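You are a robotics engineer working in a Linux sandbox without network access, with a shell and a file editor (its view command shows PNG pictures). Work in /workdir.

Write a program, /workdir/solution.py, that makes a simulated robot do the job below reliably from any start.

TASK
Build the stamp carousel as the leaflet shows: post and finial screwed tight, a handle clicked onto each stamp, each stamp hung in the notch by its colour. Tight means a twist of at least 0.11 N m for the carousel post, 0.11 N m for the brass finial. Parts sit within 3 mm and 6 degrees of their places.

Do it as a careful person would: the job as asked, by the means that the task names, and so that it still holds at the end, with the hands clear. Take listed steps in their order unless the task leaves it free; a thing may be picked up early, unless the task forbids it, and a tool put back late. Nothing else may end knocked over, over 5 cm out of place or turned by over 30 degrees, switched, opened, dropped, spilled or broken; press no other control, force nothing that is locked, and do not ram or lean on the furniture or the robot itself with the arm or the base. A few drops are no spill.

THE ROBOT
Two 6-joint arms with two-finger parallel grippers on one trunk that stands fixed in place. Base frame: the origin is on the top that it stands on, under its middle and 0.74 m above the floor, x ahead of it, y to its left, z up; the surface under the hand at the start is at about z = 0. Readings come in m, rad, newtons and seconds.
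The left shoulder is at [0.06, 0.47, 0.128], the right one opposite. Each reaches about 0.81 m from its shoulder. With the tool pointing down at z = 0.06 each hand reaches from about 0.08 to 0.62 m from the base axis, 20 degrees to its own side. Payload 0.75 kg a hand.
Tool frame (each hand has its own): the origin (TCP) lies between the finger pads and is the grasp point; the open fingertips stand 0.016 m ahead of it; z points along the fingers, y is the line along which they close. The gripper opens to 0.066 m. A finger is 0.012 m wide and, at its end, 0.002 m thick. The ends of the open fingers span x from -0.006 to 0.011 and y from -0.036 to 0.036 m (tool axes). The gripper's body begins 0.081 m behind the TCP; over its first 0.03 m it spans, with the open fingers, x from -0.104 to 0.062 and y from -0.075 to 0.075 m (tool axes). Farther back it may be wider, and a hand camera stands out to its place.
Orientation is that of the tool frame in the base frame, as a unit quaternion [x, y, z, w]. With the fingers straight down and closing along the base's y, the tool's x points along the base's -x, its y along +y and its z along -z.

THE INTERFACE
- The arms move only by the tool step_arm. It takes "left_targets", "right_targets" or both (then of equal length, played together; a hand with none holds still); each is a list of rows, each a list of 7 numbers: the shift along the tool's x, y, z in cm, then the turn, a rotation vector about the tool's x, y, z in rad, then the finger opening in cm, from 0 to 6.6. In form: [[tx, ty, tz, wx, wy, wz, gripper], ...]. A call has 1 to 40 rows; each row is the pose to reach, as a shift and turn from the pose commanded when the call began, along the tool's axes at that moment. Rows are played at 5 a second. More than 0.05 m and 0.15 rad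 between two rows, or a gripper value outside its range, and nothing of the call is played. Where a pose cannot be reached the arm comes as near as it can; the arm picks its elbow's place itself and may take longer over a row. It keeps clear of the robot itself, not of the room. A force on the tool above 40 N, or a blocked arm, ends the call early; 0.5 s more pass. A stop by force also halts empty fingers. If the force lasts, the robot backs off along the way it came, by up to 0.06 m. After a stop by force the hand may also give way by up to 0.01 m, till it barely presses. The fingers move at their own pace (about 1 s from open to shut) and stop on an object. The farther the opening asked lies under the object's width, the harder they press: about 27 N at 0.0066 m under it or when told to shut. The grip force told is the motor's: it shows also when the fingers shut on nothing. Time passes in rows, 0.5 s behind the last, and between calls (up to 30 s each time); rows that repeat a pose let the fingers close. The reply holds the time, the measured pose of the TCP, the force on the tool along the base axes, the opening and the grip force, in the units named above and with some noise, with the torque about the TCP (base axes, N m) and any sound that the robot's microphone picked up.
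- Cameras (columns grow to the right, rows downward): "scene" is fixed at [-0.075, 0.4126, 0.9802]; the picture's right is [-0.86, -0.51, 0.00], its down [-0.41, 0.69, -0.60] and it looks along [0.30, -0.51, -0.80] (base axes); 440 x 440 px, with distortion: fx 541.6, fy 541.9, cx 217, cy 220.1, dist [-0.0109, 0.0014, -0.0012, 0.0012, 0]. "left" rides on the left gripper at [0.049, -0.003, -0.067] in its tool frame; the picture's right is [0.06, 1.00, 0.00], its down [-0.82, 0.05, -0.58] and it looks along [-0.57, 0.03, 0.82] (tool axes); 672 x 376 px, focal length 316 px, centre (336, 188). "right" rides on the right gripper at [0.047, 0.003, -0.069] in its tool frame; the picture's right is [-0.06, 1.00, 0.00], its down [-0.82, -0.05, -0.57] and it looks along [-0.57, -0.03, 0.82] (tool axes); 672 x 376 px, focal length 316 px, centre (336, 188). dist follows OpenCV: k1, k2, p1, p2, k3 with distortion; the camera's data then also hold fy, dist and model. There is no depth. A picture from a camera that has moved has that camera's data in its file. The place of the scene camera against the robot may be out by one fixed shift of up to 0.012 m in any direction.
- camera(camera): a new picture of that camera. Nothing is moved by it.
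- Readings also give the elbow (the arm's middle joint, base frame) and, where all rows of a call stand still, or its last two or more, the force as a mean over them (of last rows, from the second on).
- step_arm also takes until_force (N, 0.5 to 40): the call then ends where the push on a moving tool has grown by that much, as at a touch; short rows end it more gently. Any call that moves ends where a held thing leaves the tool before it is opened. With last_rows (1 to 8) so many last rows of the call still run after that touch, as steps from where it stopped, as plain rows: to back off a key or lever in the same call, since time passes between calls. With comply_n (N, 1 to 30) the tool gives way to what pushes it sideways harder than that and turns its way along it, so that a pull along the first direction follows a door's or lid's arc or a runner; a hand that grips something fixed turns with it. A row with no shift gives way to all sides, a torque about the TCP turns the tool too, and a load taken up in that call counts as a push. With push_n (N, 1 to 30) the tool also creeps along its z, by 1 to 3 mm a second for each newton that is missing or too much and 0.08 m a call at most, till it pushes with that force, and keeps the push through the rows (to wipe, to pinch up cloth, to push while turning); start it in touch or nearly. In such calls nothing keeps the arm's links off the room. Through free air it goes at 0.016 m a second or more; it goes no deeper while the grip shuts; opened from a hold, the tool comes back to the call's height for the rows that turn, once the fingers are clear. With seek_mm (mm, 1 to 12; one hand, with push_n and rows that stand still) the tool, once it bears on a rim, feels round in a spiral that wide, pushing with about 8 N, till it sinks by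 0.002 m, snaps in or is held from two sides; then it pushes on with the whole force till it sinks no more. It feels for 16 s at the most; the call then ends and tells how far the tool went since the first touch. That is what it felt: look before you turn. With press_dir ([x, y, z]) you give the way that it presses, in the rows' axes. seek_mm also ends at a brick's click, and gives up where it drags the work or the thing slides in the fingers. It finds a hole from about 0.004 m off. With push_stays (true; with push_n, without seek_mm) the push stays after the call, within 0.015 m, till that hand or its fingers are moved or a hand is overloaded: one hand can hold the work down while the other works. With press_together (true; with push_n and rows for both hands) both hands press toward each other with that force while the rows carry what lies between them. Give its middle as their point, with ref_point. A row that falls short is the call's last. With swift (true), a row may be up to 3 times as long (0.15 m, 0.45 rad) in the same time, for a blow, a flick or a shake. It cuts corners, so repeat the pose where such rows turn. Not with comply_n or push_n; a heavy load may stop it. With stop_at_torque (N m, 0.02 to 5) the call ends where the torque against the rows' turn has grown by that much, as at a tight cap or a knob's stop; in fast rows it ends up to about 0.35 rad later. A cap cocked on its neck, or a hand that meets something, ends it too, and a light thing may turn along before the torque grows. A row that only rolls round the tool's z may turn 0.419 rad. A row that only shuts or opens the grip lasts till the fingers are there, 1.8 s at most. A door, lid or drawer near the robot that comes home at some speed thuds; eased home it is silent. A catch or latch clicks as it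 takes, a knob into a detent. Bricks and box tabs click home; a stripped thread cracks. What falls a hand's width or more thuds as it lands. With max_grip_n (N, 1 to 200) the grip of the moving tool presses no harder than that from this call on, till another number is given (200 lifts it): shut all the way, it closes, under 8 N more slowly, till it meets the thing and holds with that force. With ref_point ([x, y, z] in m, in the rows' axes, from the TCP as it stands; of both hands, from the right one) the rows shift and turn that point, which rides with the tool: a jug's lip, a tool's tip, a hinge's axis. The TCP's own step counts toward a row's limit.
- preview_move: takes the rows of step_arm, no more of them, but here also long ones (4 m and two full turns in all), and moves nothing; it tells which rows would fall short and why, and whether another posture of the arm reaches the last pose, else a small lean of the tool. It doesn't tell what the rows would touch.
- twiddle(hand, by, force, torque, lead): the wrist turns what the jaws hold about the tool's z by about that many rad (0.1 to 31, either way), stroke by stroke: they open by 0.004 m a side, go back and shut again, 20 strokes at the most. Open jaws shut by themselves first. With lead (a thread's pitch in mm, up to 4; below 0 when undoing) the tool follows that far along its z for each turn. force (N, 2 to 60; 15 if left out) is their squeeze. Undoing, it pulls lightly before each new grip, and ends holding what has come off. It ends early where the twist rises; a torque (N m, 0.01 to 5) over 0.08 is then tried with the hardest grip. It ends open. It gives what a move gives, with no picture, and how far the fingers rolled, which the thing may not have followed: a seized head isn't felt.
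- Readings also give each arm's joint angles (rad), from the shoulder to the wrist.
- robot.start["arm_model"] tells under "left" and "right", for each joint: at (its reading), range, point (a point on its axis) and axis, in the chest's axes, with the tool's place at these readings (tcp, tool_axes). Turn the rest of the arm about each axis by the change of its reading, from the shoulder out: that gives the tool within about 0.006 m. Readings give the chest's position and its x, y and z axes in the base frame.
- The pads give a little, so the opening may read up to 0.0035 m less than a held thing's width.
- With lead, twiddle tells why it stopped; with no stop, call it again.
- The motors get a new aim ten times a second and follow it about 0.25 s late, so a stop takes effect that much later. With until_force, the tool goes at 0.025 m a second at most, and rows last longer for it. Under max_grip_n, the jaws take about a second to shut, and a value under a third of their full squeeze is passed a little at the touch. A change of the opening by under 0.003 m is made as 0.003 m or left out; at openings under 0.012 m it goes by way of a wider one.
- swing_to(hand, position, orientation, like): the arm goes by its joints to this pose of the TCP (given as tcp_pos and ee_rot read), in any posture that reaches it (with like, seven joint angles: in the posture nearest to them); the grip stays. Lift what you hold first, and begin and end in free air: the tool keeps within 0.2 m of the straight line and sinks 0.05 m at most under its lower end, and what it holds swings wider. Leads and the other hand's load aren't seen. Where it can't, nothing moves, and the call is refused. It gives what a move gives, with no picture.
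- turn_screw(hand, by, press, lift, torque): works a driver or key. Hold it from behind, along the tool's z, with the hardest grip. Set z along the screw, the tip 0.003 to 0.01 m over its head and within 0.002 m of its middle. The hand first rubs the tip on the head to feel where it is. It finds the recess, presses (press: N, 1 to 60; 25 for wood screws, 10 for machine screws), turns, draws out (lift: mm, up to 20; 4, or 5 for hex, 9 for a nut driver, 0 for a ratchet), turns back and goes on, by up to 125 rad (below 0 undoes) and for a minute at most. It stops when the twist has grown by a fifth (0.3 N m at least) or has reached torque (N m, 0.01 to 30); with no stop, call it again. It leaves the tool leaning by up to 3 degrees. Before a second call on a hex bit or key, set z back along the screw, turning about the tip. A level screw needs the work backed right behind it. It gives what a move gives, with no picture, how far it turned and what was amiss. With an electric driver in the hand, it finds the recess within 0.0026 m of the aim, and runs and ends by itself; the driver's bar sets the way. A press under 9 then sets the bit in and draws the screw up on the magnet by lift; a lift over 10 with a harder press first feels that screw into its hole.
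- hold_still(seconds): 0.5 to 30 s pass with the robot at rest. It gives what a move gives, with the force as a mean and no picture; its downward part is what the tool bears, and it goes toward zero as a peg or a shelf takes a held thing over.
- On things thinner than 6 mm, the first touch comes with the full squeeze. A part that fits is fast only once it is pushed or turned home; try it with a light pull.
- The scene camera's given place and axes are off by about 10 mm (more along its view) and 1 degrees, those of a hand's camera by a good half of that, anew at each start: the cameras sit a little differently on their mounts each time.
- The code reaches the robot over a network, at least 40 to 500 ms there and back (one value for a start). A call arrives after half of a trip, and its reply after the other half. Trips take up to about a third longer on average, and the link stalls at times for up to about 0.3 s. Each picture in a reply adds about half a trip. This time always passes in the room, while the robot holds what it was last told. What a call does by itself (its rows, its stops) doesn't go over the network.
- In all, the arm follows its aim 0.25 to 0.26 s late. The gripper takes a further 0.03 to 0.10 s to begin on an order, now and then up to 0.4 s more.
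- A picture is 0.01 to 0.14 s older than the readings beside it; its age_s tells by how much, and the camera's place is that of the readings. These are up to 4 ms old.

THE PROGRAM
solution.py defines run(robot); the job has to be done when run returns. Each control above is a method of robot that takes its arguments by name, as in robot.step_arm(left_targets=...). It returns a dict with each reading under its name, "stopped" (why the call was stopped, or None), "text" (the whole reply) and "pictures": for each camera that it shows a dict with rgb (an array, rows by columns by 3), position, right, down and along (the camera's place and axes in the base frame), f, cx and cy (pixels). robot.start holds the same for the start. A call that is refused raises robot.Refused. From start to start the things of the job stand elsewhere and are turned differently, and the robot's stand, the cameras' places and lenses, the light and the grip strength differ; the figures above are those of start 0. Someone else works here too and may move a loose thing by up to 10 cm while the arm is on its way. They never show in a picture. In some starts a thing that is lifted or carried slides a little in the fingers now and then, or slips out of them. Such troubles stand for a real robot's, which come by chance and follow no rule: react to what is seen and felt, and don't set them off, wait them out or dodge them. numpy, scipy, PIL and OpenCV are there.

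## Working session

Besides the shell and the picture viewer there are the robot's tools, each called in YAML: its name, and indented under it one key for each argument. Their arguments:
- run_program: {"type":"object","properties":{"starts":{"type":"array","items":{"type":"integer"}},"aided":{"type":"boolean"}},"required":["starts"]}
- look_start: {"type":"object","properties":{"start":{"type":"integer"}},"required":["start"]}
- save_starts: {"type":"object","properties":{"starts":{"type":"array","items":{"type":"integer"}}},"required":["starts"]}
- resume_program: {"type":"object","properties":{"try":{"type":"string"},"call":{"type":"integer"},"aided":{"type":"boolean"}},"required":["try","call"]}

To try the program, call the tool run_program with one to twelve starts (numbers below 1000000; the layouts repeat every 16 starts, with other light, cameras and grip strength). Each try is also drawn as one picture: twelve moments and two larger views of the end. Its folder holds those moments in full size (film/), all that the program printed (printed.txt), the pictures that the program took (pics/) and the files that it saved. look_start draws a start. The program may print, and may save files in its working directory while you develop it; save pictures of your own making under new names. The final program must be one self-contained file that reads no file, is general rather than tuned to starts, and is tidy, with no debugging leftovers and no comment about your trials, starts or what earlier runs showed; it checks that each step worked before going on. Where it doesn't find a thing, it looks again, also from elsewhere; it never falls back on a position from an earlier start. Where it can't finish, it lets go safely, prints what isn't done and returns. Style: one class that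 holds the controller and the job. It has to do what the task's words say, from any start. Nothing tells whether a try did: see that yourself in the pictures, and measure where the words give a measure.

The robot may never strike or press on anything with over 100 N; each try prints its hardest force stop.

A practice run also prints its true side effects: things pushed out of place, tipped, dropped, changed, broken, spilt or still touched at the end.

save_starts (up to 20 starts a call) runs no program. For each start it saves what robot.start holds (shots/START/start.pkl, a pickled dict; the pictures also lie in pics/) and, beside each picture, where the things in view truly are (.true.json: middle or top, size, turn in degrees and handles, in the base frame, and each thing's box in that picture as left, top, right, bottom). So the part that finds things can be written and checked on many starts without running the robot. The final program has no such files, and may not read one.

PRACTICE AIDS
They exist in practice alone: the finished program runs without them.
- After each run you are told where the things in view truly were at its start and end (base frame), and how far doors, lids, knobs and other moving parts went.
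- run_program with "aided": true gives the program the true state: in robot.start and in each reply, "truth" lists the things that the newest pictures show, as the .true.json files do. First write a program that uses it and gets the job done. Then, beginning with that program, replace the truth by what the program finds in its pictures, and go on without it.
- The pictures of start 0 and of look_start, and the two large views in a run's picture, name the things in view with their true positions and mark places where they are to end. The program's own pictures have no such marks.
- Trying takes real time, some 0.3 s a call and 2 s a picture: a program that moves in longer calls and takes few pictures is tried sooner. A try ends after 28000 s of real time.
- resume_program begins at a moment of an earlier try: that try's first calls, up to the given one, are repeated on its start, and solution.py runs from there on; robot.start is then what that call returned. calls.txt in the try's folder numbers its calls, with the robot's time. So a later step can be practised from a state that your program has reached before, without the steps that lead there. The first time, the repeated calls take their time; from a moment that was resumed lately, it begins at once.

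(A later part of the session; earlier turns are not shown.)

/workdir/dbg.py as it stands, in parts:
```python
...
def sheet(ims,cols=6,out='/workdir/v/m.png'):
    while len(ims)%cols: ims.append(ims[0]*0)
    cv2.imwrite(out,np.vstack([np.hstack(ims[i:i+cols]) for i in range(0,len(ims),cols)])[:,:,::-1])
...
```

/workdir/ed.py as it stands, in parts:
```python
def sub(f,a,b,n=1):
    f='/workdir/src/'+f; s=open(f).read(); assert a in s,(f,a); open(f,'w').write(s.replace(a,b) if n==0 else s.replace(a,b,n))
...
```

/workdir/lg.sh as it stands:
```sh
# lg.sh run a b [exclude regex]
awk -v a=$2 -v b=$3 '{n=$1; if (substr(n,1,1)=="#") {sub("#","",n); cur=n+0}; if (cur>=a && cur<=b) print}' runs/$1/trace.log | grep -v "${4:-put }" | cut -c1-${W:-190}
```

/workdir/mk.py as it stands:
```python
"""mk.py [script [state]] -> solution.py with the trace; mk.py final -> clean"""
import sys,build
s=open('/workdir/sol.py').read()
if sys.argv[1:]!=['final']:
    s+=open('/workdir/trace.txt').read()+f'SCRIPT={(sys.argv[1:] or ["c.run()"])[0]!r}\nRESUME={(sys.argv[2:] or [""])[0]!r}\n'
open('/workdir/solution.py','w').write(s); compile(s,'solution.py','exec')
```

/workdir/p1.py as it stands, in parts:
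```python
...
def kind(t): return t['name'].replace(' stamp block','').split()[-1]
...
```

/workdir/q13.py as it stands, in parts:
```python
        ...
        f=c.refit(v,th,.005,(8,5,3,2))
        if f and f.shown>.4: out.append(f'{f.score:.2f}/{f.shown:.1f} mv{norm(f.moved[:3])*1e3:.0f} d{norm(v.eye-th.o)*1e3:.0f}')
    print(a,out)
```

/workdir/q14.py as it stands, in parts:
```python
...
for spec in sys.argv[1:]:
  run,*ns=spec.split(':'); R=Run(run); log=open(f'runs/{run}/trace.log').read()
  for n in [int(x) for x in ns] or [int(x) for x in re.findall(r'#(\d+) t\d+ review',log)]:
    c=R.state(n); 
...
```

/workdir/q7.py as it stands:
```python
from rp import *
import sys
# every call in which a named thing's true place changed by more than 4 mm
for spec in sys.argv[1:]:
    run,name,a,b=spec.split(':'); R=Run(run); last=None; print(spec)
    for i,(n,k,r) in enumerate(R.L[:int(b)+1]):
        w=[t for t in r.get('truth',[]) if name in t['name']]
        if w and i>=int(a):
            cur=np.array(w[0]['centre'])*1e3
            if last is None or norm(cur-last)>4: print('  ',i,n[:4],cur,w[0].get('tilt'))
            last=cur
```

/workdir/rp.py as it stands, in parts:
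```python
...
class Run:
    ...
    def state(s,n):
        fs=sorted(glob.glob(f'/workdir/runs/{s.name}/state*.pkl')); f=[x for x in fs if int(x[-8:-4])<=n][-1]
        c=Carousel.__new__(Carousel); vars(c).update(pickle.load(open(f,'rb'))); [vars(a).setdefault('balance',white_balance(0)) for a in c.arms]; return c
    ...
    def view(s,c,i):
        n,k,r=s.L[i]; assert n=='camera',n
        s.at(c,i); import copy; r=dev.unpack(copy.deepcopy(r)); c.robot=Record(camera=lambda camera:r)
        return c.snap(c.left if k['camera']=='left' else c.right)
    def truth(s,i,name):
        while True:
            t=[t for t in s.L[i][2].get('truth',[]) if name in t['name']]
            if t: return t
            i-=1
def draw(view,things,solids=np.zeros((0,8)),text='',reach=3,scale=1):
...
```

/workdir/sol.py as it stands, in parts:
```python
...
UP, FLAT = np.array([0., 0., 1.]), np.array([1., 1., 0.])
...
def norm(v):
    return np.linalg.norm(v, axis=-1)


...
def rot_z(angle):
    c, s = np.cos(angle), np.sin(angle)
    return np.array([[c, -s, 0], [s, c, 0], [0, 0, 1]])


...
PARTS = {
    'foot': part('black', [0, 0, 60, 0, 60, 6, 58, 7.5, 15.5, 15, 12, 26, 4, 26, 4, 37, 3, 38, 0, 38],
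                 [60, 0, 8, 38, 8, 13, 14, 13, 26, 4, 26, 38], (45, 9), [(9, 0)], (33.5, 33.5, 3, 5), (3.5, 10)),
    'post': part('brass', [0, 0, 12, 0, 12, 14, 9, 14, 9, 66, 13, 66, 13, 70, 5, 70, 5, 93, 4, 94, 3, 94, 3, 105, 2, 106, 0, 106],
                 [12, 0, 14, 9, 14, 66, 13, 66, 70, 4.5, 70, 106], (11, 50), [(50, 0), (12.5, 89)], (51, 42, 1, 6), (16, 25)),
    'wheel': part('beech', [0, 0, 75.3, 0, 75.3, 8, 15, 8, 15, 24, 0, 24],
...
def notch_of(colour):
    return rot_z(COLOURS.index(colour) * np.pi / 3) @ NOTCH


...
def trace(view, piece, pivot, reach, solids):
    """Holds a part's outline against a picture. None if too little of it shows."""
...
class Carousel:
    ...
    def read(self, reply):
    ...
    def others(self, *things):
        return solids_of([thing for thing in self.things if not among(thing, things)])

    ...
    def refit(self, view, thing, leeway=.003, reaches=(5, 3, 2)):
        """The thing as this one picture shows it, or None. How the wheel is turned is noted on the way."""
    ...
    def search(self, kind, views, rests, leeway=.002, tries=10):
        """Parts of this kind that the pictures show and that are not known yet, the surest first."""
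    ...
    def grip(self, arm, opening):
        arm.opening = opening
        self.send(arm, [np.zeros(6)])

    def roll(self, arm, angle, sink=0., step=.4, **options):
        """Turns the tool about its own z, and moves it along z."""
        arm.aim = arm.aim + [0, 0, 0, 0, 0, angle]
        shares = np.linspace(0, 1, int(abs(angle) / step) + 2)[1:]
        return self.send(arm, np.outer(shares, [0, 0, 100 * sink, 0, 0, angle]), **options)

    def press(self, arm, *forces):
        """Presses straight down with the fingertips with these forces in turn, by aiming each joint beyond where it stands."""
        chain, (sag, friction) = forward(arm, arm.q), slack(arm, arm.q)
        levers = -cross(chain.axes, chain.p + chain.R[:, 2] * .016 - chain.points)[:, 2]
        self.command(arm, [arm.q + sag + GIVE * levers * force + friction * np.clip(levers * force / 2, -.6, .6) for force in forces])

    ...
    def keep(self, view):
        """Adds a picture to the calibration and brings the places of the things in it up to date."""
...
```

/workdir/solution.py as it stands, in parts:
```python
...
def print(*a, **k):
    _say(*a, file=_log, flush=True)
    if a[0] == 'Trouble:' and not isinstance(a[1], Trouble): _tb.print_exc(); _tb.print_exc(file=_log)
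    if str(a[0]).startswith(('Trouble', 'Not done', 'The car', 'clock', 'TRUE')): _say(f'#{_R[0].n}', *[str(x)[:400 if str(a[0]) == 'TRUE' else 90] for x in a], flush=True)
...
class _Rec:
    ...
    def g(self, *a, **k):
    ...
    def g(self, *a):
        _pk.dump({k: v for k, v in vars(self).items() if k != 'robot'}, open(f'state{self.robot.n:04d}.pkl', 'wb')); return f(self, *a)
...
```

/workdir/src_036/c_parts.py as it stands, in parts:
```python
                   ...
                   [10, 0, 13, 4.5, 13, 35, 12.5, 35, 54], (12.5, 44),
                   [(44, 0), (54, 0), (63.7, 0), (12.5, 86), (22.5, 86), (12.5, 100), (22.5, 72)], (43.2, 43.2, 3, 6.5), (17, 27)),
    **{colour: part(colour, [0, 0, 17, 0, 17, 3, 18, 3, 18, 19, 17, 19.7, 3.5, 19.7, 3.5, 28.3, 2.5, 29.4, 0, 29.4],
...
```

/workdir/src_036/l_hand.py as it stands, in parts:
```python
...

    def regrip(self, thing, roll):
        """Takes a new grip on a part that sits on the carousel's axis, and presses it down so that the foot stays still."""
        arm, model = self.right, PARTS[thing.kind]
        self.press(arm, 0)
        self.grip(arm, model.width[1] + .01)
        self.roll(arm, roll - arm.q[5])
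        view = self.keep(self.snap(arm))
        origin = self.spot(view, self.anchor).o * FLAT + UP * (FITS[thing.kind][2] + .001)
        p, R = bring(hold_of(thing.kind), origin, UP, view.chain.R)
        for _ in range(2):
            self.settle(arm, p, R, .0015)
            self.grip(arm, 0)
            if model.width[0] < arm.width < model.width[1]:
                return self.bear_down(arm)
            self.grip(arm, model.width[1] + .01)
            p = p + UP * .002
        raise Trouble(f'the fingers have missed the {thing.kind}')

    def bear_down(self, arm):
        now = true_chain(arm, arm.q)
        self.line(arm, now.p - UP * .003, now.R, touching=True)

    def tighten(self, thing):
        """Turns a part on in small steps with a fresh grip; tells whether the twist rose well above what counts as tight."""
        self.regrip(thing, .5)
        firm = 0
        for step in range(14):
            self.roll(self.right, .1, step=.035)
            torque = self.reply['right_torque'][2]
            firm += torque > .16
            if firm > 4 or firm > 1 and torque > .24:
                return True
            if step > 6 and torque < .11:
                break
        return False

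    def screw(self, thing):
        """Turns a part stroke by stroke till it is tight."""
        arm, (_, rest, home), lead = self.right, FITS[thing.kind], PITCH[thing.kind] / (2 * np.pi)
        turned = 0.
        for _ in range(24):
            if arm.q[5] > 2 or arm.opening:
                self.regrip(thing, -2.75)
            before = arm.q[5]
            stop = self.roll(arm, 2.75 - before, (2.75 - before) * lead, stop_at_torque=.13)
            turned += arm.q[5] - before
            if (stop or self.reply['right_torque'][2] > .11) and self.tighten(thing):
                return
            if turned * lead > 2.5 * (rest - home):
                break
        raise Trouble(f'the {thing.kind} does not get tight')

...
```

View /workdir/v/m.png

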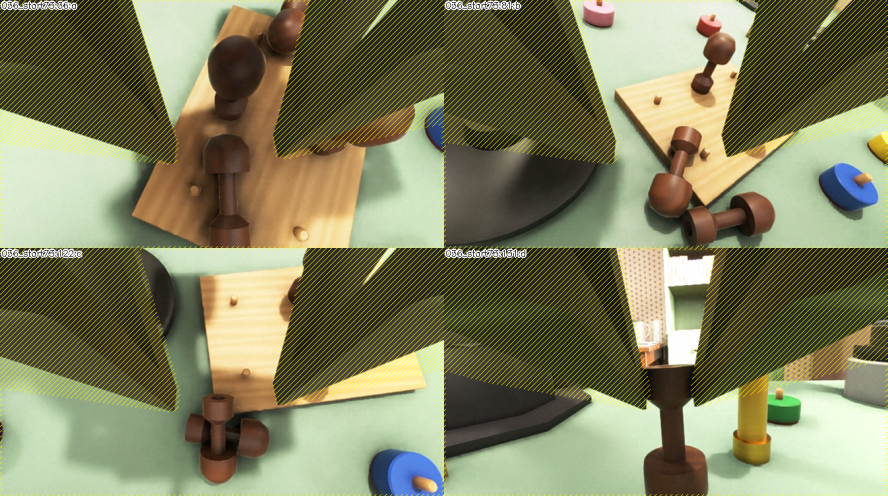

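```bash
cd /workdir && export OMP_NUM_THREADS=1 OPENBLAS_NUM_THREADS=1; cat > /tmp/e3.py <<'EOF'
from ed import *
sub('c_parts.py',"(12.5, 100), (22.5, 72)], (43.2","(12.5, 100), (22.5, 72), (12, 180)], (43.2")
EOF
PYTHONPATH=. python3 /tmp/e3.py; python3 build.py; python3 q14.py 036_start73:943:977 | cut -c1-250; W=175 bash lg.sh 036_start67 30 262 "put \|settle\|press\|lower\|forget" | head -70
```

```text
036_start73 943 the pink has slipped out of the ha | missing [] off [] [('yel', 1, 'hung'), ('red', 1, 'hung'), ('blu', 1, 'hung'), ('pur', 1, 'hung'), ('gre', 1, 'hung')] 4s
036_start73 977 no handle can be found | missing [] off [] [('yel', 1, 'hung'), ('red', 1, 'hung'), ('blu', 1, 'hung'), ('pur', 1, 'hung'), ('gre', 1, 'hung')] 4s
#34 t44 screw_on post[ 178.  -261.8    0. ]
  #34 t44 clear_foot 
  #34 t44 pick R post[ 178.  -261.8    0. ] lean0 skew0.0 price0.0 c0.0 open38
    #36 t56 spot  post[ 177.7 -261.7    0. ] -> post[ 175.9 -261.2   -0.4]s0.77/1.0
  #40 t62 insert foot[ 352.9 -181.9    0. ]
    #42 t65 measure_hold  -> post[ 353.2 -180.    55.5] in hand [ 1.5 -0.2 10. ] w20.7 
    #42 t65 spot  foot[ 352.9 -181.9    0. ] -> foot[ 353.3 -181.3   -0.9]s1.00/0.3
    #44 t66 measure_hold  -> post[ 351.7 -180.2   45.4] in hand [ 1.5 -0.2 10. ] w20.7 
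    #44 t66 spot  foot[ 352.9 -181.9    0. ] -> foot[ 352.6 -181.7   -1.1]s1.00/0.3
    #46 t67 measure_hold  -> post[ 350.7 -181.6   41.4] in hand [ 1.5 -0.2 10. ] w20.7 
    #46 t67 spot  foot[ 352.9 -181.9    0. ] -> foot[ 352.9 -181.5   -1. ]s1.00/0.3
    #48 t68 measure_hold  -> post[ 352.  -181.3   40.9] in hand [ 1.5 -0.2 10. ] w20.7 
    #48 t68 spot  foot[ 352.9 -181.9    0. ] -> foot[ 352.9 -181.8   -1.3]s1.00/0.3
    #50 t70 measure_hold  -> post[ 352.4 -181.4   40.9] in hand [ 1.5 -0.2 10. ] w20.7 
    #50 t70 spot  foot[ 352.9 -181.9    0. ] -> foot[ 352.9 -181.7   -1.3]s1.00/0.3
    #54 t73 measure_hold  -> post[ 352.7 -181.9   29.3] in hand [ 1.5 -0.2 10. ] w20.7 
  #55 t74 screw post[ 352.9 -181.9   31.2]
    #56 t77 roll R 4731.0 0.9 -> q5 2.75 tq 0.0 [ 353.3 -184.    89.1] F[-2.6, -5.7, 9.1] w20.4
    #59 t82 roll R -5499.0 -> q5 -2.75 tq 0.01 [ 354.1 -183.9   89.6] F[-0.9, 0.6, -0.6] w35.4
    #60 t82 spot  foot[ 353.  -181.9    0. ] -> foot[ 353.  -181.8   -0.9]s1.00/0.3
    #65 t90 roll R 5502.0 1.1 -> q5 2.75 tq 0.01 [ 353.5 -182.7   86.3] F[-0.4, -1.5, 11.4] w20.1
    #68 t95 roll R -5497.0 -> q5 -2.75 tq 0.0 [ 354.2 -182.8   86.2] F[0.8, 0.5, 1.2] w35.0
    #69 t95 spot  foot[ 352.9 -182.     0. ] -> foot[ 352.7 -182.2   -1.2]s1.00/0.3
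    #73 t102 roll R 5495.0 1.1 -> q5 2.73 tq 0.05 [ 353.3 -182.8   86.6] F[-0.8, -1.7, 12.9] w20.4
    #76 t107 roll R -5485.0 -> q5 -2.75 tq 0.0 [ 354.3 -183.2   85.7] F[0.5, -0.2, 0.2] w34.3
    #77 t107 spot  foot[ 352.9 -182.     0. ] -> foot[ 352.8 -182.2   -1. ]s1.00/0.3
    #82 t115 roll R 5488.0 1.1 -> q5 2.75 tq 0.05 [ 353.5 -182.8   86.9] F[-2.1, -2.9, 11.8] w20.7
    #85 t120 roll R -5499.0 -> q5 -2.74 tq -0.01 [ 353.9 -182.4   86.9] F[-0.3, -0.3, -0.2] w34.7
    #86 t120 spot  foot[ 352.9 -182.1    0. ] -> foot[ 353.2 -181.7   -0.5]s1.00/0.3
      #91 TEXT stopped in row 12 (right hand): the torque grew by the amount asked; the commanded pose is now the measured one
    #91 t127 roll R 5495.0 1.1 -> q5 1.21 tq -0.09 [ 354.5 -182.8   84.8] F[1.0, 2.5, 0.2] w20.4
    #91 t127 tighten post[ 352.9 -182.1   31.2]
      #94 t130 roll R -690.0 -> q5 0.50 tq 0.03 [ 354.3 -183.3   85.1] F[0.8, 0.9, 0.3] w35.4
      #95 t130 spot  foot[ 352.9 -182.1    0. ] -> foot[ 353.3 -181.7   -0.8]s1.00/0.3
      #99 t134 roll R 100.0 -> q5 0.57 tq 0.14 [ 355.1 -182.    87.7] F[-3.1, -3.0, 9.8] w20.7
      #100 t136 roll R 100.0 -> q5 0.67 tq 0.19 [ 355.  -182.1   87.7] F[-2.1, -4.2, 10.3] w20.7
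      #101 t137 roll R 100.0 -> q5 0.77 tq 0.24 [ 354.9 -182.2   87.7] F[-1.4, -3.7, 11.8] w20.7
      #102 t138 roll R 100.0 -> q5 0.84 tq 0.49 [ 355.  -181.9   87.7] F[-1.7, -3.5, 8.7] w20.7
  #105 t142 release R 50.0 post[ 352.9 -182.1   26. ] -> post[ 352.9 -182.1   26. ]
#106 t142 put_wheel_on 
Trouble: the post is not where it was
#108 t143 free_hands 
#110 t146 review 
#144 t191 put_wheel_on 
Trouble: the foot and the wheel cannot be found
#144 t191 free_hands 
#146 t198 review 
  #180 t244 check_seat [,,,,,,,,,,,,,,,] wheel[   -0.    -0. -1000.] [  0.   0.  96.]
#180 t244 put_wheel_on 
Trouble: the post is not where it was
#182 t254 free_hands 
#184 t257 review 
#218 t305 put_wheel_on 
Trouble: the post is not where it was
#220 t311 free_hands 
#222 t314 review 
#256 t359 put_wheel_on 
  #258 t365 spot  post[ 299.1 -285.4   26. ] -> post[ 297.2 -282.5   25.7]a[ 3.1 -0.9 99.9]s0.53/1.0
  #258 t365 pick R wheel[ 353.1 -401.4   -0.1] lean0 skew0.0 price0.0 c-0.4 open44
    #260 t367 spot  wheel[ 353.3 -401.6   -0.2] -> wheel[ 353.5 -401.7   -0.4]s0.87/6.7
```

```bash
cd /workdir && export OMP_NUM_THREADS=1 OPENBLAS_NUM_THREADS=1; python3 q7.py 036_start67:foot:100:300 2>&1 | head; cat > q15.py <<'EOF'
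from rp import *
R=Run('036_start67'); ims=[]
for i in (108,182,220,258):
    c=R.state(i); v=R.view(c,i); f=c.refit(v,c.post,.003,(8,5,3,2)); g=c.refit(v,c.foot,.003,(8,5,3,2))
    print(i,c.foot.o*1e3,c.foot.a*100,f and (f.o*1e3,f.a*100,round(f.score,2),round(f.shown,2)),g and (g.o*1e3,round(g.score,2),round(g.shown,2)),[(t['centre'],t.get('tilt')) for t in R.truth(i,'foot')])
    ims.append(cv2.resize(draw(v,[f or c.post],c.others(c.post),text=str(i)),None,fx=.8,fy=.8,interpolation=cv2.INTER_AREA))
sheet(ims,2)
EOF
python3 q15.py
```

```text
036_start67:foot:100:300
   100 step [ 356. -179.   19.] 0
   104 step [ 355. -193.   19.] 0
   105 step [ 353. -202.   76.] 7
   107 step [ 355. -210.   92.] 7
   108 came [ 355. -215.   92.] 11
   109 step [ 355. -205.   93.] 4
   110 step [ 355. -215.  131.] 11
   111 step [ 307. -446.  158.] 6
   113 came [ 306. -444.  158.] 5
108 [ 353.  -182.1    0. ] [  0.  -0. 100.] (array([ 351.9, -183.7,   26. ]), array([  0.1,  -0. , 100. ]), np.float64(0.02), np.float64(1.0)) (array([ 353.3, -182.9,    0.1]), np.float64(0.06), np.float64(0.57)) [([0.355, -0.215, 0.092], 11)]
182 [ 299.  -286.6    0. ] [ -0.   0. 100.] (array([ 298.7, -285.4,   26. ]), array([ -1. ,  -0.6, 100. ]), np.float64(0.28), np.float64(1.0)) (array([ 299.1, -286.9,    1. ]), np.float64(0.99), np.float64(0.56)) [([0.302, -0.281, 0.023], 4)]
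220 [ 298.9 -285.7    0.1] [ -0.   0. 100.] (array([ 300.2, -283.6,   25.9]), array([-0.5, -4. , 99.9]), np.float64(0.47), np.float64(1.0)) (array([ 299.1, -285.3,    0.8]), np.float64(0.95), np.float64(0.6)) [([0.302, -0.281, 0.023], 4)]
258 [ 299.1 -285.4    0.3] [ -0.    0.1 100. ] (array([ 297.5, -282.5,   25.8]), array([ 3.1, -1.3, 99.9]), np.float64(0.51), np.float64(1.0)) (array([ 298.1, -285.6,    0.9]), np.float64(0.95), np.float64(0.59)) [([0.302, -0.281, 0.023], 4)]
```

View /workdir/v/m.png

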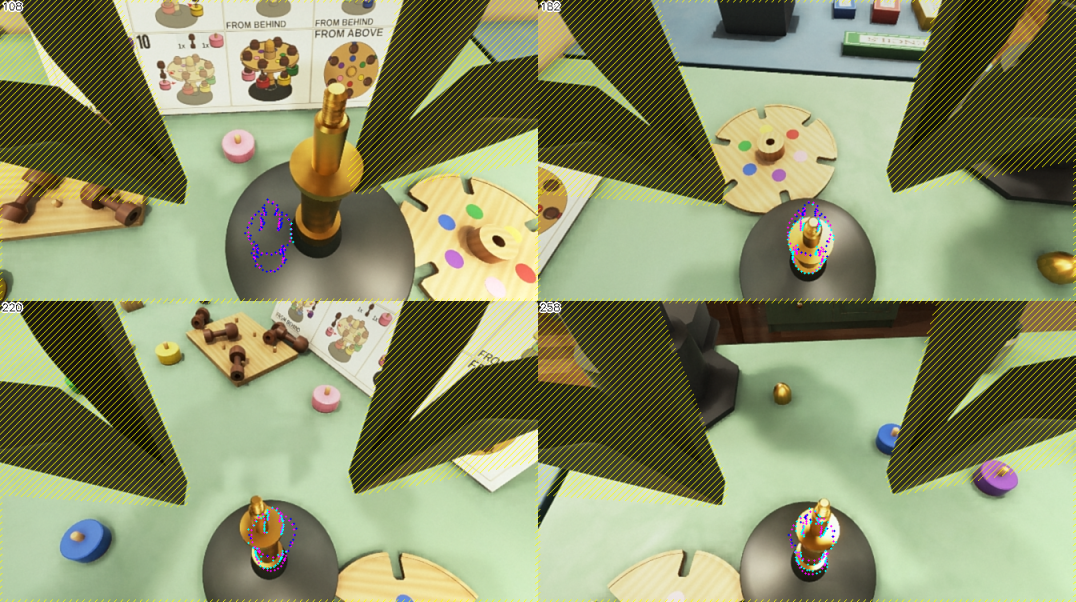

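```bash
cd /workdir && export OMP_NUM_THREADS=1 OPENBLAS_NUM_THREADS=1; cat q2.py | head -20; python3 q2.py 036_start67:98:108; python3 - <<'EOF'
from rp import *
R=Run('036_start67')
for i in range(101,107):
    n,k,r=R.L[i]
    print(i,n,{a:(np.round(b,3).tolist() if 'targets' in a and len(b)<4 else len(b) if 'targets' in a else b) for a,b in k.items()},r.get('right_torque'),[(t['name'][9:],t['centre'],t.get('yaw')) for t in r.get('truth',[]) if 'foot' in t['name'] or 'post' in t['name']])
EOF
```

```text
from rp import *
import sys
def show(run,a,b):
    R=Run(run); c=R.state(a); print(run)
    for i in range(a,b+1):
        n,k,r=R.L[i]
        if n=='step_arm':
            R.at(c,i); arm=c.left if 'left_targets' in k else c.right; ch=true_chain(arm,arm.q); rows=k[arm.name+'_targets']
            print(i,arm.name[0],len(rows),'p',ch.p*1e3,'z',ch.R[:,2]*100,'x',ch.R[:,0]*100,'q',np.round(arm.q,2).tolist(),'F',r[arm.name+'_contact_force'],'last',np.round(rows[-1],2).tolist())
    return c
if __name__=='__main__':
    for s in sys.argv[1:]:
        run,a,b=s.split(':'); c=show(run,int(a),int(b))
    print(np.round(c.right.limits,2).tolist())
036_start67
98 r 2 p [ 355.3 -181.3   88. ] z [  -0.1   -0.5 -100. ] x [-96.  -27.9   0.3] q [0.77, 0.26, 1.69, 0.03, 1.18, 0.5] F [-0.5, -1.1, 11.2] last [0.23, -0.15, 0.65, 0.01, 0.01, 0.0, 0.0]
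99 r 3 p [ 355.5 -181.6   87.8] z [  -0.2   -0.4 -100. ] x [-97.9 -20.4   0.3] q [0.77, 0.26, 1.69, 0.03, 1.18, 0.57] F [-3.1, -3.0, 9.8] last [0.0, 0.0, 0.0, 0.0, 0.0, 0.1, 0.0]
100 r 3 p [ 355.4 -181.7   87.8] z [  -0.2   -0.5 -100. ] x [-99.4 -10.9   0.3] q [0.77, 0.26, 1.69, 0.03, 1.18, 0.67] F [-2.1, -4.2, 10.3] last [0.0, 0.0, 0.0, 0.0, 0.0, 0.1, 0.0]
101 r 3 p [ 355.4 -181.8   87.8] z [  -0.2   -0.5 -100. ] x [-100.    -1.     0.2] q [0.77, 0.26, 1.69, 0.03, 1.18, 0.77] F [-1.4, -3.7, 11.8] last [0.0, 0.0, 0.0, 0.0, 0.0, 0.1, 0.0]
102 r 3 p [ 355.5 -181.6   87.8] z [  -0.1   -0.5 -100. ] x [-99.8   5.5   0. ] q [0.77, 0.26, 1.69, 0.03, 1.18, 0.84] F [-1.7, -3.5, 8.7] last [0.0, 0.0, 0.0, 0.0, 0.0, 0.1, 0.0]
103 r 1 p [ 355.3 -181.7   87.8] z [  -0.1   -0.6 -100. ] x [-99.8   5.7   0.1] q [0.77, 0.26, 1.69, 0.03, 1.18, 0.84] F [-2.3, -2.2, -6.3] last [-0.25, 0.06, -1.02, -0.01, -0.01, -0.07, 0.0]
104 r 1 p [ 354.9 -181.3   87.8] z [  -0.2   -0.5 -100. ] x [-99.9   5.    0.2] q [0.77, 0.26, 1.69, 0.03, 1.18, 0.83] F [-0.1, 0.0, -3.2] last [0.0, 0.0, 0.0, 0.0, 0.0, 0.0, 5.0]
105 r 7 p [ 354.4 -183.3  155.3] z [ -2.3  -2.7 -99.9] x [-99.9   4.8   2.2] q [0.77, 0.22, 1.53, 0.03, 1.42, 0.83] F [1.2, 1.6, -12.3] last [0.12, 0.28, -8.59, -0.01, -0.01, -0.01, 5.0]
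107 r 2 p [ 354.9 -182.7  171.7] z [  -1.    -0.8 -100. ] x [-100.    -0.5    1. ] q [0.76, 0.19, 1.5, 0.04, 1.44, 0.77] F [3.0, 2.4, -11.0] last [-0.08, 0.01, -1.57, -0.02, -0.01, -0.06, 6.6]
[[-2.0, 1.32], [-1.78, 1.18], [0.07, 2.72], [-2.1, 2.1], [-1.79, 2.16], [-3.01, 3.01]]
101 step_arm {'right_targets': [[0.0, 0.0, 0.0, 0.0, 0.0, 0.033, 0.0], [0.0, 0.0, 0.0, 0.0, 0.0, 0.067, 0.0], [0.0, 0.0, 0.0, 0.0, 0.0, 0.1, 0.0]]} [0.23, 0.1, 0.24] [('foot', [0.356, -0.179, 0.019], -95.0), ('post', [0.356, -0.179, 0.079], 51.0)]
102 step_arm {'right_targets': [[0.0, 0.0, 0.0, 0.0, 0.0, 0.033, 0.0], [0.0, 0.0, 0.0, 0.0, 0.0, 0.067, 0.0], [0.0, 0.0, 0.0, 0.0, 0.0, 0.1, 0.0]]} [0.25, 0.03, 0.49] [('foot', [0.356, -0.179, 0.019], -95.0), ('post', [0.356, -0.179, 0.079], 48.0)]
103 step_arm {'right_targets': [[-0.246, 0.06, -1.016, -0.011, -0.014, -0.069, 0.0]]} [0.36, -0.24, -0.07] [('foot', [0.356, -0.179, 0.019], -95.0), ('post', [0.356, -0.179, 0.079], 48.0)]
104 step_arm {'right_targets': [[0.0, 0.0, 0.0, 0.0, 0.0, 0.0, 5.0]]} [0.05, 0.03, -0.02] [('foot', [0.355, -0.193, 0.019], -95.0), ('post', [0.355, -0.193, 0.079], 48.0)]
105 step_arm {'right_targets': 7} [0.31, -0.15, 0.01] [('foot', [0.353, -0.202, 0.076], -95.0), ('post', [0.354, -0.195, 0.135], 47.0)]
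106 camera {'camera': 'right'} None [('foot', [0.353, -0.202, 0.076], -95.0), ('post', [0.354, -0.195, 0.135], 47.0)]
```

```bash
cd /workdir && export OMP_NUM_THREADS=1 OPENBLAS_NUM_THREADS=1; cat > q16.py <<'EOF'
from rp import *
import re,glob,sys
for d in sorted(glob.glob('runs/03[3-9]_*')+glob.glob('runs/029_*')):
    run=d[5:]; log=open(d+'/trace.log').read()
    m=re.search(r'#(\d+) t\d+ screw post',log); e=re.search(r'#(\d+) t\d+ release R 50.0 post',log)
    if not m or not e: continue
    R=Run(run); a,b=int(m[1]),int(e[1]); P=[(i,np.array(t['centre'])) for i in range(a,b+1) for t in R.L[i][2].get('truth',[]) if 'foot' in t['name']]
    big=[(i-b,int(norm(q-p)*1e3)) for (_,p),(i,q) in zip(P,P[1:]) if norm(q-p)>.0025]
    r=R.L[b-3][2]; tq=re.findall(r'tq (\S+) \[[^\]]*?(\S+)\] F.*w(\S+)',log[:e.start()])[-1]
    print(run[1:3]+'/'+run[9:],*tq,big or '',end=' | ')
EOF
python3 q16.py
```

```text
29/18 0.25 87.1 20.8  | 29/19 0.37 87.4 21.0  | 29/20 0.26 89.4 21.6  | 29/21 0.25 86.3 21.0  | 29/22 0.38 88.2 21.2  | 29/23 0.24 86.1 20.7  | 29/24 0.25 88.5 21.4  | 29/25 0.38 87.5 20.8  | 29/26 0.24 88.5 20.8  | 29/27 0.27 87.1 20.9 [(-47, 3)] | 29/29 -0.01 84.8 35.2  | 29/31 0.33 85.1 20.6  | 33/32 0.33 88.2 21.0  | 33/33 0.28 85.8 20.7  | 33/35 0.25 86.9 20.5  | 33/36 0.32 88.3 21.0  | 33/39 0.26 86.5 20.8  | 33/41 0.29 85.8 20.7  | 33/44 0.28 86.5 20.7  | 33/46 0.2 83.7 20.3  | 34/48 0.31 85.5 20.6  | 34/50 0.35 88.1 21.4  | 34/51 0.26 86.5 20.9  | 34/53 0.37 87.1 20.6  | 34/54 0.28 87.7 20.8  | 34/56 0.29 87.4 20.9  | 34/58 0.37 87.1 20.7  | 34/59 0.27 87.2 20.6  | 35/49 0.35 88.4 20.7  | 35/52 0.26 88.6 21.1  | 35/55 0.31 84.2 20.0  | 35/57 0.28 87.8 20.7  | 35/60 0.27 89.1 21.1  | 35/61 0.43 88.1 20.9  | 35/62 0.27 89.2 21.4  | 35/63 0.1 87.1 20.8  | 36/64 0.25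 86.4 20.9  | 36/65 0.28 86.9 20.7  | 36/66 0.27 87.6 20.9  | 36/67 0.49 87.7 20.7 [(-1, 14), (0, 57)] | 36/68 0.25 88.5 20.8  | 36/69 0.48 87.6 20.9  | 36/70 0.3 87.1 20.6  | 36/71 0.3 88.6 21.5  | 36/72 0.16 85.7 20.5  | 36/73 0.37 87.8 21.0  | 36/74 0.25 88.5 21.2  | 36/75 0.3 86.8 21.0  | 
```

```bash
cd /workdir && ls runs/036_start67/state* | head -5; python3 mk.py "
a=c.right; a.held=None; a.opening=0
rows=[[0,0,0,0,0,0,5.0]]
c.read(c.robot.step_arm(right_targets=rows)); print('TRUE open', true_chain(a,a.q).p*1e3, [t['centre'] for t in c.robot.camera(camera='right')['truth'] if 'foot' in t['name']])
c.read(c.robot.step_arm(right_targets=[[0,0,0,0,0,0,6.6]])); print('TRUE wide', true_chain(a,a.q).p*1e3, [t['centre'] for t in c.robot.camera(camera='right')['truth'] if 'foot' in t['name']])
" /workdir/runs/036_start67/state0106.pkl
```

```text
runs/036_start67/state0034.pkl
runs/036_start67/state0106.pkl
runs/036_start67/state0108.pkl
runs/036_start67/state0144.pkl
runs/036_start67/state0180.pkl
```

resume_program:
  try: "036_start67"
  call: 102
  aided: true

```text
start 67: the program ran to its end; ended at 141 s after 5 calls; force stops 0; side effects: none; picture: runs/037_start67/film.png
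truly, at the start (base frame, m): carousel foot middle [0.357, -0.179, 0.019], turned -93.0 degrees; carousel wheel middle [0.355, -0.379, 0.012], turned -45.0 degrees; red stamp block middle [0.282, 0.123, 0.015], turned 125.0 degrees; yellow stamp block middle [0.341, 0.059, 0.015], turned 76.0 degrees; green stamp block middle [0.214, 0.065, 0.015], turned 141.0 degrees; blue stamp block middle [0.172, -0.173, 0.015], turned -10.0 degrees; purple stamp block middle [0.231, -0.077, 0.015], turned -168.0 degrees; pink stamp block middle [0.479, -0.154, 0.015], turned 9.0 degrees; carousel post middle [0.181, -0.26, 0.053], turned 66.0 degrees; brass finial middle [0.083, -0.303, 0.014], turned 61.0 degrees; stamp handle middle [0.423, 0.116, 0.016], turned 1.0 degrees; stamp handle middle [0.428, 0.046, 0.021], turned 84.0 degrees; stamp handle middle [0.412, -0.034, 0.022], turned -42.0 degrees; stamp handle middle [0.485, 0.201, 0.011], turned 120.0 degrees; stamp handle middle [0.506, 0.005, 0.016], turned -55.0 degrees; stamp handle middle [0.518, -0.027, 0.016], turned 19.0 degrees
truly, at the end (base frame, m): carousel foot middle [0.356, -0.179, 0.019], turned -95.0 degrees; carousel wheel middle [0.355, -0.379, 0.012], turned -45.0 degrees; red stamp block middle [0.282, 0.123, 0.015], turned 125.0 degrees; yellow stamp block middle [0.341, 0.059, 0.015], turned 76.0 degrees; green stamp block middle [0.214, 0.065, 0.015], turned 141.0 degrees; blue stamp block middle [0.172, -0.173, 0.015], turned -10.0 degrees; purple stamp block middle [0.231, -0.077, 0.015], turned -168.0 degrees; pink stamp block middle [0.479, -0.154, 0.015], turned 9.0 degrees; carousel post middle [0.356, -0.179, 0.079], turned 48.0 degrees; brass finial middle [0.083, -0.303, 0.014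], turned 61.0 degrees; stamp handle middle [0.423, 0.116, 0.016], turned 1.0 degrees; stamp handle middle [0.428, 0.046, 0.021], turned 84.0 degrees; stamp handle middle [0.412, -0.034, 0.022], turned -42.0 degrees; stamp handle middle [0.485, 0.201, 0.011], turned 120.0 degrees; stamp handle middle [0.506, 0.005, 0.016], turned -55.0 degrees; stamp handle middle [0.518, -0.027, 0.016], turned 19.0 degrees
#2 TRUE open [ 353.6 -181.8   84.3] [[0.356, -0.179, 0.019]]
#4 TRUE wide [ 353.5 -181.8   82.8] [[0.356, -0.179, 0.019]]
#5 TRUE 
#5 clock 140.3 cpu 0 calls 5
```

```bash
cd /workdir && python3 mk.py "
a=c.right; a.held=None; a.opening=0
foot=lambda: [t['centre'] for t in c.robot.camera(camera='right')['truth'] if 'foot' in t['name']]
c.read(c.robot.step_arm(right_targets=[[0,0,1.0,0,0,0,0]])); print('TRUE down', true_chain(a,a.q).p*1e3, c.reply['right_contact_force'], foot())
c.read(c.robot.step_arm(right_targets=[[0,0,0,0,0,0,5.0]])); print('TRUE open', true_chain(a,a.q).p*1e3, c.reply['right_contact_force'], foot())
c.read(c.robot.step_arm(right_targets=[[0,0,0,0,0,0,6.6]])); print('TRUE wide', true_chain(a,a.q).p*1e3, foot())
" /workdir/runs/036_start67/state0106.pkl
```

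```text
(no output)
```

resume_program:
  try: "036_start67"
  call: 103
  aided: true

```text
start 67: the program ran to its end; ended at 140 s after 2 calls; force stops 0; side effects: carousel post is still touched; picture: runs/038_start67/film.png
truly, at the start (base frame, m): carousel foot middle [0.357, -0.179, 0.019], turned -93.0 degrees; carousel wheel middle [0.355, -0.379, 0.012], turned -45.0 degrees; red stamp block middle [0.282, 0.123, 0.015], turned 125.0 degrees; yellow stamp block middle [0.341, 0.059, 0.015], turned 76.0 degrees; green stamp block middle [0.214, 0.065, 0.015], turned 141.0 degrees; blue stamp block middle [0.172, -0.173, 0.015], turned -10.0 degrees; purple stamp block middle [0.231, -0.077, 0.015], turned -168.0 degrees; pink stamp block middle [0.479, -0.154, 0.015], turned 9.0 degrees; carousel post middle [0.181, -0.26, 0.053], turned 66.0 degrees; brass finial middle [0.083, -0.303, 0.014], turned 61.0 degrees; stamp handle middle [0.423, 0.116, 0.016], turned 1.0 degrees; stamp handle middle [0.428, 0.046, 0.021], turned 84.0 degrees; stamp handle middle [0.412, -0.034, 0.022], turned -42.0 degrees; stamp handle middle [0.485, 0.201, 0.011], turned 120.0 degrees; stamp handle middle [0.506, 0.005, 0.016], turned -55.0 degrees; stamp handle middle [0.518, -0.027, 0.016], turned 19.0 degrees
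truly, at the end (base frame, m): carousel foot middle [0.356, -0.179, 0.019], turned -95.0 degrees; carousel wheel middle [0.355, -0.379, 0.012], turned -45.0 degrees; red stamp block middle [0.282, 0.123, 0.015], turned 125.0 degrees; yellow stamp block middle [0.341, 0.059, 0.015], turned 76.0 degrees; green stamp block middle [0.214, 0.065, 0.015], turned 141.0 degrees; blue stamp block middle [0.172, -0.173, 0.015], turned -10.0 degrees; purple stamp block middle [0.231, -0.077, 0.015], turned -168.0 degrees; pink stamp block middle [0.479, -0.154, 0.015], turned 9.0 degrees; carousel post middle [0.356, -0.179, 0.079], turned 48.0 degrees; brass finial middle [0.083, -0.303, 0.014], turned 61.0 degrees; stamp handle middle [0.423, 0.116, 0.016], turned 1.0 degrees; stamp handle middle [0.428, 0.046, 0.021], turned 84.0 degrees; stamp handle middle [0.412, -0.034, 0.022], turned -42.0 degrees; stamp handle middle [0.485, 0.201, 0.011], turned 120.0 degrees; peg board middle [0.448, 0.023, 0.009], turned -87.0 degrees; iron chase middle [0.332, 0.455, 0.009], turned -90.0 degrees
Traceback (most recent call last):
  File "solution.py", line 2112, in run
    exec(SCRIPT)
    ~~~~^^^^^^^^
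  File "<string>", line 4, in <module>
  File "<string>", line 3, in <lambda>
NameError: name 'c' is not defined
#2 TRUE 
#2 clock 139.6 cpu 0 calls 2
```

```bash
cd /workdir && python3 mk.py "
a=c.right; a.held=None; a.opening=0
foot=lambda c: [t['centre'] for t in c.robot.camera(camera='right')['truth'] if 'foot' in t['name']]
c.read(c.robot.step_arm(right_targets=[[0,0,1.0,0,0,0,5.0]])); print('TRUE down', true_chain(a,a.q).p*1e3, c.reply['right_contact_force'], foot(c))
c.read(c.robot.step_arm(right_targets=[[0,0,0,0,0,0,6.6]])); print('TRUE wide', true_chain(a,a.q).p*1e3, c.reply['right_contact_force'], foot(c))
" /workdir/runs/036_start67/state0106.pkl
```

```text
(no output)
```

resume_program:
  try: "036_start67"
  call: 104
  aided: true

```text
start 67: the program ran to its end; ended at 142 s after 5 calls; force stops 0; side effects: none; picture: runs/039_start67/film.png
truly, at the start (base frame, m): carousel foot middle [0.357, -0.179, 0.019], turned -93.0 degrees; carousel wheel middle [0.355, -0.379, 0.012], turned -45.0 degrees; red stamp block middle [0.282, 0.123, 0.015], turned 125.0 degrees; yellow stamp block middle [0.341, 0.059, 0.015], turned 76.0 degrees; green stamp block middle [0.214, 0.065, 0.015], turned 141.0 degrees; blue stamp block middle [0.172, -0.173, 0.015], turned -10.0 degrees; purple stamp block middle [0.231, -0.077, 0.015], turned -168.0 degrees; pink stamp block middle [0.479, -0.154, 0.015], turned 9.0 degrees; carousel post middle [0.181, -0.26, 0.053], turned 66.0 degrees; brass finial middle [0.083, -0.303, 0.014], turned 61.0 degrees; stamp handle middle [0.423, 0.116, 0.016], turned 1.0 degrees; stamp handle middle [0.428, 0.046, 0.021], turned 84.0 degrees; stamp handle middle [0.412, -0.034, 0.022], turned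 -42.0 degrees; stamp handle middle [0.485, 0.201, 0.011], turned 120.0 degrees; stamp handle middle [0.506, 0.005, 0.016], turned -55.0 degrees; stamp handle middle [0.518, -0.027, 0.016], turned 19.0 degrees
truly, at the end (base frame, m): carousel foot middle [0.355, -0.193, 0.019], turned -95.0 degrees; carousel wheel middle [0.355, -0.379, 0.012], turned -45.0 degrees; red stamp block middle [0.282, 0.123, 0.015], turned 125.0 degrees; yellow stamp block middle [0.341, 0.059, 0.015], turned 76.0 degrees; green stamp block middle [0.214, 0.065, 0.015], turned 141.0 degrees; blue stamp block middle [0.172, -0.173, 0.015], turned -10.0 degrees; purple stamp block middle [0.231, -0.077, 0.015], turned -168.0 degrees; pink stamp block middle [0.479, -0.154, 0.015], turned 9.0 degrees; carousel post middle [0.355, -0.193, 0.079], turned 48.0 degrees; brass finial middle [0.083, -0.303, 0.014], turned 61.0 degrees; stamp handle middle [0.423, 0.116, 0.016], turned 1.0 degrees; stamp handle middle [0.428, 0.046, 0.021], turned 84.0 degrees; stamp handle middle [0.412, -0.034, 0.022], turned -42.0 degrees; stamp handle middle [0.485, 0.201, 0.011], turned 120.0 degrees; stamp handle middle [0.506, 0.005, 0.016], turned -55.0 degrees; stamp handle middle [0.518, -0.027, 0.016], turned 19.0 degrees
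#2 TRUE down [ 356.6 -181.5   84.6] [-1.0, -1.1, 2.1] [[0.355, -0.193, 0.019]]
#4 TRUE wide [ 356.8 -181.3   83. ] [-0.6, 0.2, 0.7] [[0.355, -0.193, 0.019]]
#5 TRUE 
#5 clock 141.9 cpu 0 calls 5
```

```bash
cd /workdir && export OMP_NUM_THREADS=1 OPENBLAS_NUM_THREADS=1; cat > /tmp/e4.py <<'EOF'
from ed import *
sub('l_hand.py','''    def regrip(self, thing, roll):
        """Takes a new grip on a part that sits on the carousel's axis, and presses it down so that the foot stays still."""
        arm, model = self.right, PARTS[thing.kind]
        self.press(arm, 0)
        self.grip(arm, model.width[1] + .01)
''','''    def ungrip(self, thing):
        """Opens the fingers round post or finial. The post's collar may jam in the fork of a finger unless the hand sinks off it."""
        if thing is self.post:
            self.bear_down(self.right)
        else:
            self.press(self.right, 0)
        self.grip(self.right, PARTS[thing.kind].width[1] + .01)

    def regrip(self, thing, roll):
        """Takes a new grip on a part that sits on the carousel's axis, and presses it down so that the foot stays still."""
        arm, model = self.right, PARTS[thing.kind]
        self.ungrip(thing)
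''')
sub('l_hand.py','''        for step in range(14):
            self.roll(self.right, .1, step=.035)
            torque = self.reply['right_torque'][2]
            firm += torque > .16
            if firm > 4 or firm > 1 and torque > .24:
''','''        for step in range(16):
            self.roll(self.right, .06 if firm else .1, step=.035)
            torque = self.reply['right_torque'][2]
            firm += torque > .16
            if firm > 6 or firm > 1 and torque > .24:
''')
sub('l_hand.py','''and self.tighten(thing):
                return
''','''and self.tighten(thing):
                return self.ungrip(thing)
''')
EOF
PYTHONPATH=. python3 /tmp/e4.py; python3 build.py; W=175 bash lg.sh 036_start74 775 1067 "put \|settle\|press\|lower\|spot\|measure_hold" | grep -v "check_seat" | cut -c1-150 | head -70
```

```text
      #776 TEXT heard: snap
  #778 t1009 hang handle[265.1 -64.   19.8]
    #778 t1009 pick R handle[265.1 -64.   19.8] lean0 skew0.0 price0.0 c0.0 open40
      #783 t1014 forget handle[   -0.    -0. -1000.]
      #786 TEXT stopped in row 4 (right hand): the held thing left the tool; the commanded pose is now the measured one
Trouble: the handle has slipped out of the hand
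#786 t1018 free_hands 
#788 t1020 review 
    #822 t1066 forget handle[ 385.1 -238.7   66.8]
    #822 t1066 forget handle[   -0.    -0. -1000.]
    #822 t1066 forget handle[ 338.9 -203.7   66.8]
    #822 t1066 forget handle[ 438.5 -216.2   66.8]
    #822 t1066 forget handle[ 445.8 -158.7   66.8]
#822 t1066 add_stamp purple[ 271.7 -107.6   18.1]a[ 85.2 -51.7  -8.8]
  #822 t1066 hang handle[ 288.5 -117.8   16.4]a[ 85.2 -51.7  -8.8]
    #822 t1066 relocate [handle[ 288.5 -117.8   16.4]a[ 85.2 -51.7  -8.8]]
      #822 t1066 pick R handle[ 288.5 -117.8   16.4]a[ 85.2 -51.7  -8.8] lean-135 skew0 price0.0 c1.2 open40
        #827 t1087 forget handle[   -0.    -0. -1000.]a[ 85.  -52.3  -6.1]
      #830 t1090 place_held R False
      #831 TEXT stopped in row 6 (right hand): the held thing left the tool; the commanded pose is now the measured one
Trouble: the handle has slipped out of the hand
#831 t1097 free_hands 
#833 t1099 review 
    #867 t1149 forget handle[ 384.8 -238.7   66.8]
    #867 t1149 forget handle[   -0.    -0. -1000.]a[ 85.  -52.3  -6.1]
    #867 t1149 forget handle[ 338.8 -203.5   66.8]
    #867 t1149 forget handle[ 438.4 -216.4   66.8]
    #867 t1149 forget handle[ 445.9 -158.9   66.8]
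#867 t1149 add_stamp purple[ 268.9 -127.2    0. ]
  #867 t1149 hang handle[ 268.9 -127.2   19.7]
    #867 t1149 pick R handle[ 268.9 -127.2   19.7] lean0 skew0.0 price0.0 c-0.2 open40
      #872 t1164 forget handle[   -0.    -0. -1000.]
    #875 t1170 slide_in handle[   -0.    -0. -1000.]
    #889 t1181 release R 37.0 -> handle[ 399.5 -123.8   69.7]
    #890 t1181 check_notches [] -> yaw -157.1 yel:1[-1.2 -1.1 -0. ]s1.00/0.3 pur:1[-0.6 -0.6 -0. ]s0.88/0.9 red:1[-0.2  0.3 -0. ]s1.00/0.1 blu:1 TRUE 
#890 t1181 add_stamp pink[ 573.4  159.4    0. ]
  #890 t1181 make_stamp pink[ 573.4  159.4    0. ]
    #890 t1181 relocate [pink[ 573.4  159.4    0. ]]
      #890 t1181 pick L pink[ 573.4  159.4    0. ] lean15 skew0 price0.0 c0.4 open50
        #897 t1195 forget pink[   -0.    -0. -1000.]
      #898 t1197 place_held L True
        #905 t1210 release L 50.0 -> pink[264.4 -63.9  -1.7]
    #906 t1210 relocate [handle[ 525.5   53.2   10.1]a[ -4.7 -99.7   6. ]]
      #906 t1210 pick L handle[ 525.5   53.2   10.1]a[ -4.7 -99.7   6. ] lean90 skew0 price1.2 c12.2 open33
        #913 t1225 forget handle[   -0.    -0. -1000.]a[ -4.5 -99.7   5.8]
      #914 t1226 place_held L False
        #924 t1249 release L 40.0 -> handle[ 199.2    0.3    8.2]a[ 70.5 -70.6   6.9]
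    #925 t1249 relocate [handle[194.8  -1.5  10.2]a[ 68.6 -72.6   5.1]]
      #925 t1249 pick R handle[194.8  -1.5  10.2]a[ 68.6 -72.6   5.1] lean45 skew0 price0.0 c0.6 open40
        #933 t1271 forget handle[   -0.    -0. -1000.]a[ 68.9 -72.2   6.6]
      #934 t1272 place_held R True
        #942 t1284 release R 40.0 -> handle[ 220.  -124.8    1.2]
    #943 t1284 pick R handle[ 220.2 -124.2    0. ] lean0 skew0.0 price0.0 c0.0 open40
      #949 t1291 forget handle[   -0.    -0. -1000.]
    #950 t1293 insert pink[263.8 -63.6  -0. ]
    #967 t1307 release R 40.0 -> handle[263.5 -63.4  20.7]
  #967 t1307 click handle[263.5 -63.4  19.7]
      #978 TEXT heard: snap
  #980 t1321 hang handle[263.6 -62.9  19.8]
    #980 t1321 pick R handle[263.6 -62.9  19.8] lean0 skew0.0 price0.0 c0.0 open40
      #986 t1327 forget handle[   -0.    -0. -1000.]
    #989 t1332 slide_in handle[   -0.    -0. -1000.]
    #1003 t1343 release R 37.0 -> handle[ 346.7 -146.2   70.4]
    #1004 t1343 check_notches [] -> yaw -157.8 yel:1 pur:1 pin:1[ 0.1 -0.7 -0. ]s1.00/0.8 red:1 blu:1[-1.2  0.5  0. ]s0.93/0.3 TRUE red r58 t0 z-46 ti
#1004 t1343 inspect 
  #1010 t1354 check_notches [,,] -> yaw -157.9 yel:1[-0.8  0.7 -0. ]s1.00/0.4 pur:1[-0.8  0.  -0. ]s0.95/0.6 pin:1[-0.7 -0.1 -0. ]s0.94/0.6 red:1[-0.4
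#1010 t1354 add_stamp red[ 338.4 -203.    47.1]
#1010 t1354 add_stamp yellow[ 384.2 -238.7   47.1]
#1010 t1354 add_stamp green[   -0.     -0.  -1019.7]
Trouble: the green cannot be found
```

```bash
cd /workdir && export OMP_NUM_THREADS=1 OPENBLAS_NUM_THREADS=1; cat > q17.py <<'EOF'
from rp import *
import sys,re
for run in sys.argv[1:]:
  R=Run(run); log=open(f'runs/{run}/trace.log').read()
  for n in [int(x) for x in re.findall(r'#(\d+) t\d+ review',log)]:
    c=R.state(n)
    if c.anchor is not c.wheel or not c.wheel.known or not any(h.block for h in c.handles): continue
    for a in c.arms: a.held=None
    ids=[i for i in range(n,min(n+37,len(R.L))) if R.L[i][0]=='camera'][:16]
    vs=[c.keep(R.view(c,i)) for i in ids]
    T=[t for i in ids for t in R.L[i][2].get('truth',[])]
    for h in c.handles:
        if not h.block: continue
        place=Record(kind='handle',o=c.anchor.o*FLAT+rot_z(c.wheel_yaw)@notch_of(h.block.kind),a=UP,block=h.block)
        true=any('handle' in t['name'] and norm(np.subtract(t['centre'],place.o+UP*.028))<.016 for t in T)
        k,h.known=h.known,False; h.block.known=False
        fs=[f for f in (c.refit(v,place,.005,(8,5,3,2)) for v in vs) if f and f.shown>.2]
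        h.known=h.block.known=k
        s=sorted(f.score*(norm(f.moved[:3])<.008) for f in fs if f.shown>.4)
        if not true or not s or np.mean(s[-2:])<.85: print(run[4:],n,h.block.kind[:3],true,' '.join(f'{f.score:.2f}/{f.shown:.1f}'+'!'*int(norm(f.moved[:3])>.008) for f in fs))
EOF
(python3 q17.py 036_start74 036_start73 036_start69 > /tmp/a.txt 2>&1) & python3 q17.py 035_start49 034_start53 034_start54 033_start39 035_start52 036_start67 2>&1 | cut -c1-150 | awk '!s[$1$3$4]++'; wait; cut -c1-150 /tmp/a.txt | awk '!s[$1$3$4]++'
```

```text
start49 551 blu False 0.09/0.7 0.09/0.4 0.09/0.4 0.06/0.2 0.07/1.0
start49 818 red False 0.21/1.2 0.12/1.1 0.09/0.2 0.11/0.8
start54 665 pur False 0.16/1.0 0.10/1.0 0.08/0.7
start52 565 yel False 0.15/1.6 0.09/0.3 0.08/0.9 0.10/0.6 0.08/0.6 0.14/0.7
start74 788 pur False 0.15/1.5 0.14/0.3 0.17/0.5 0.17/0.5 0.16/0.5
start74 833 gre True 1.00/0.3 0.91/0.3 0.99/0.4 0.91/0.4
```

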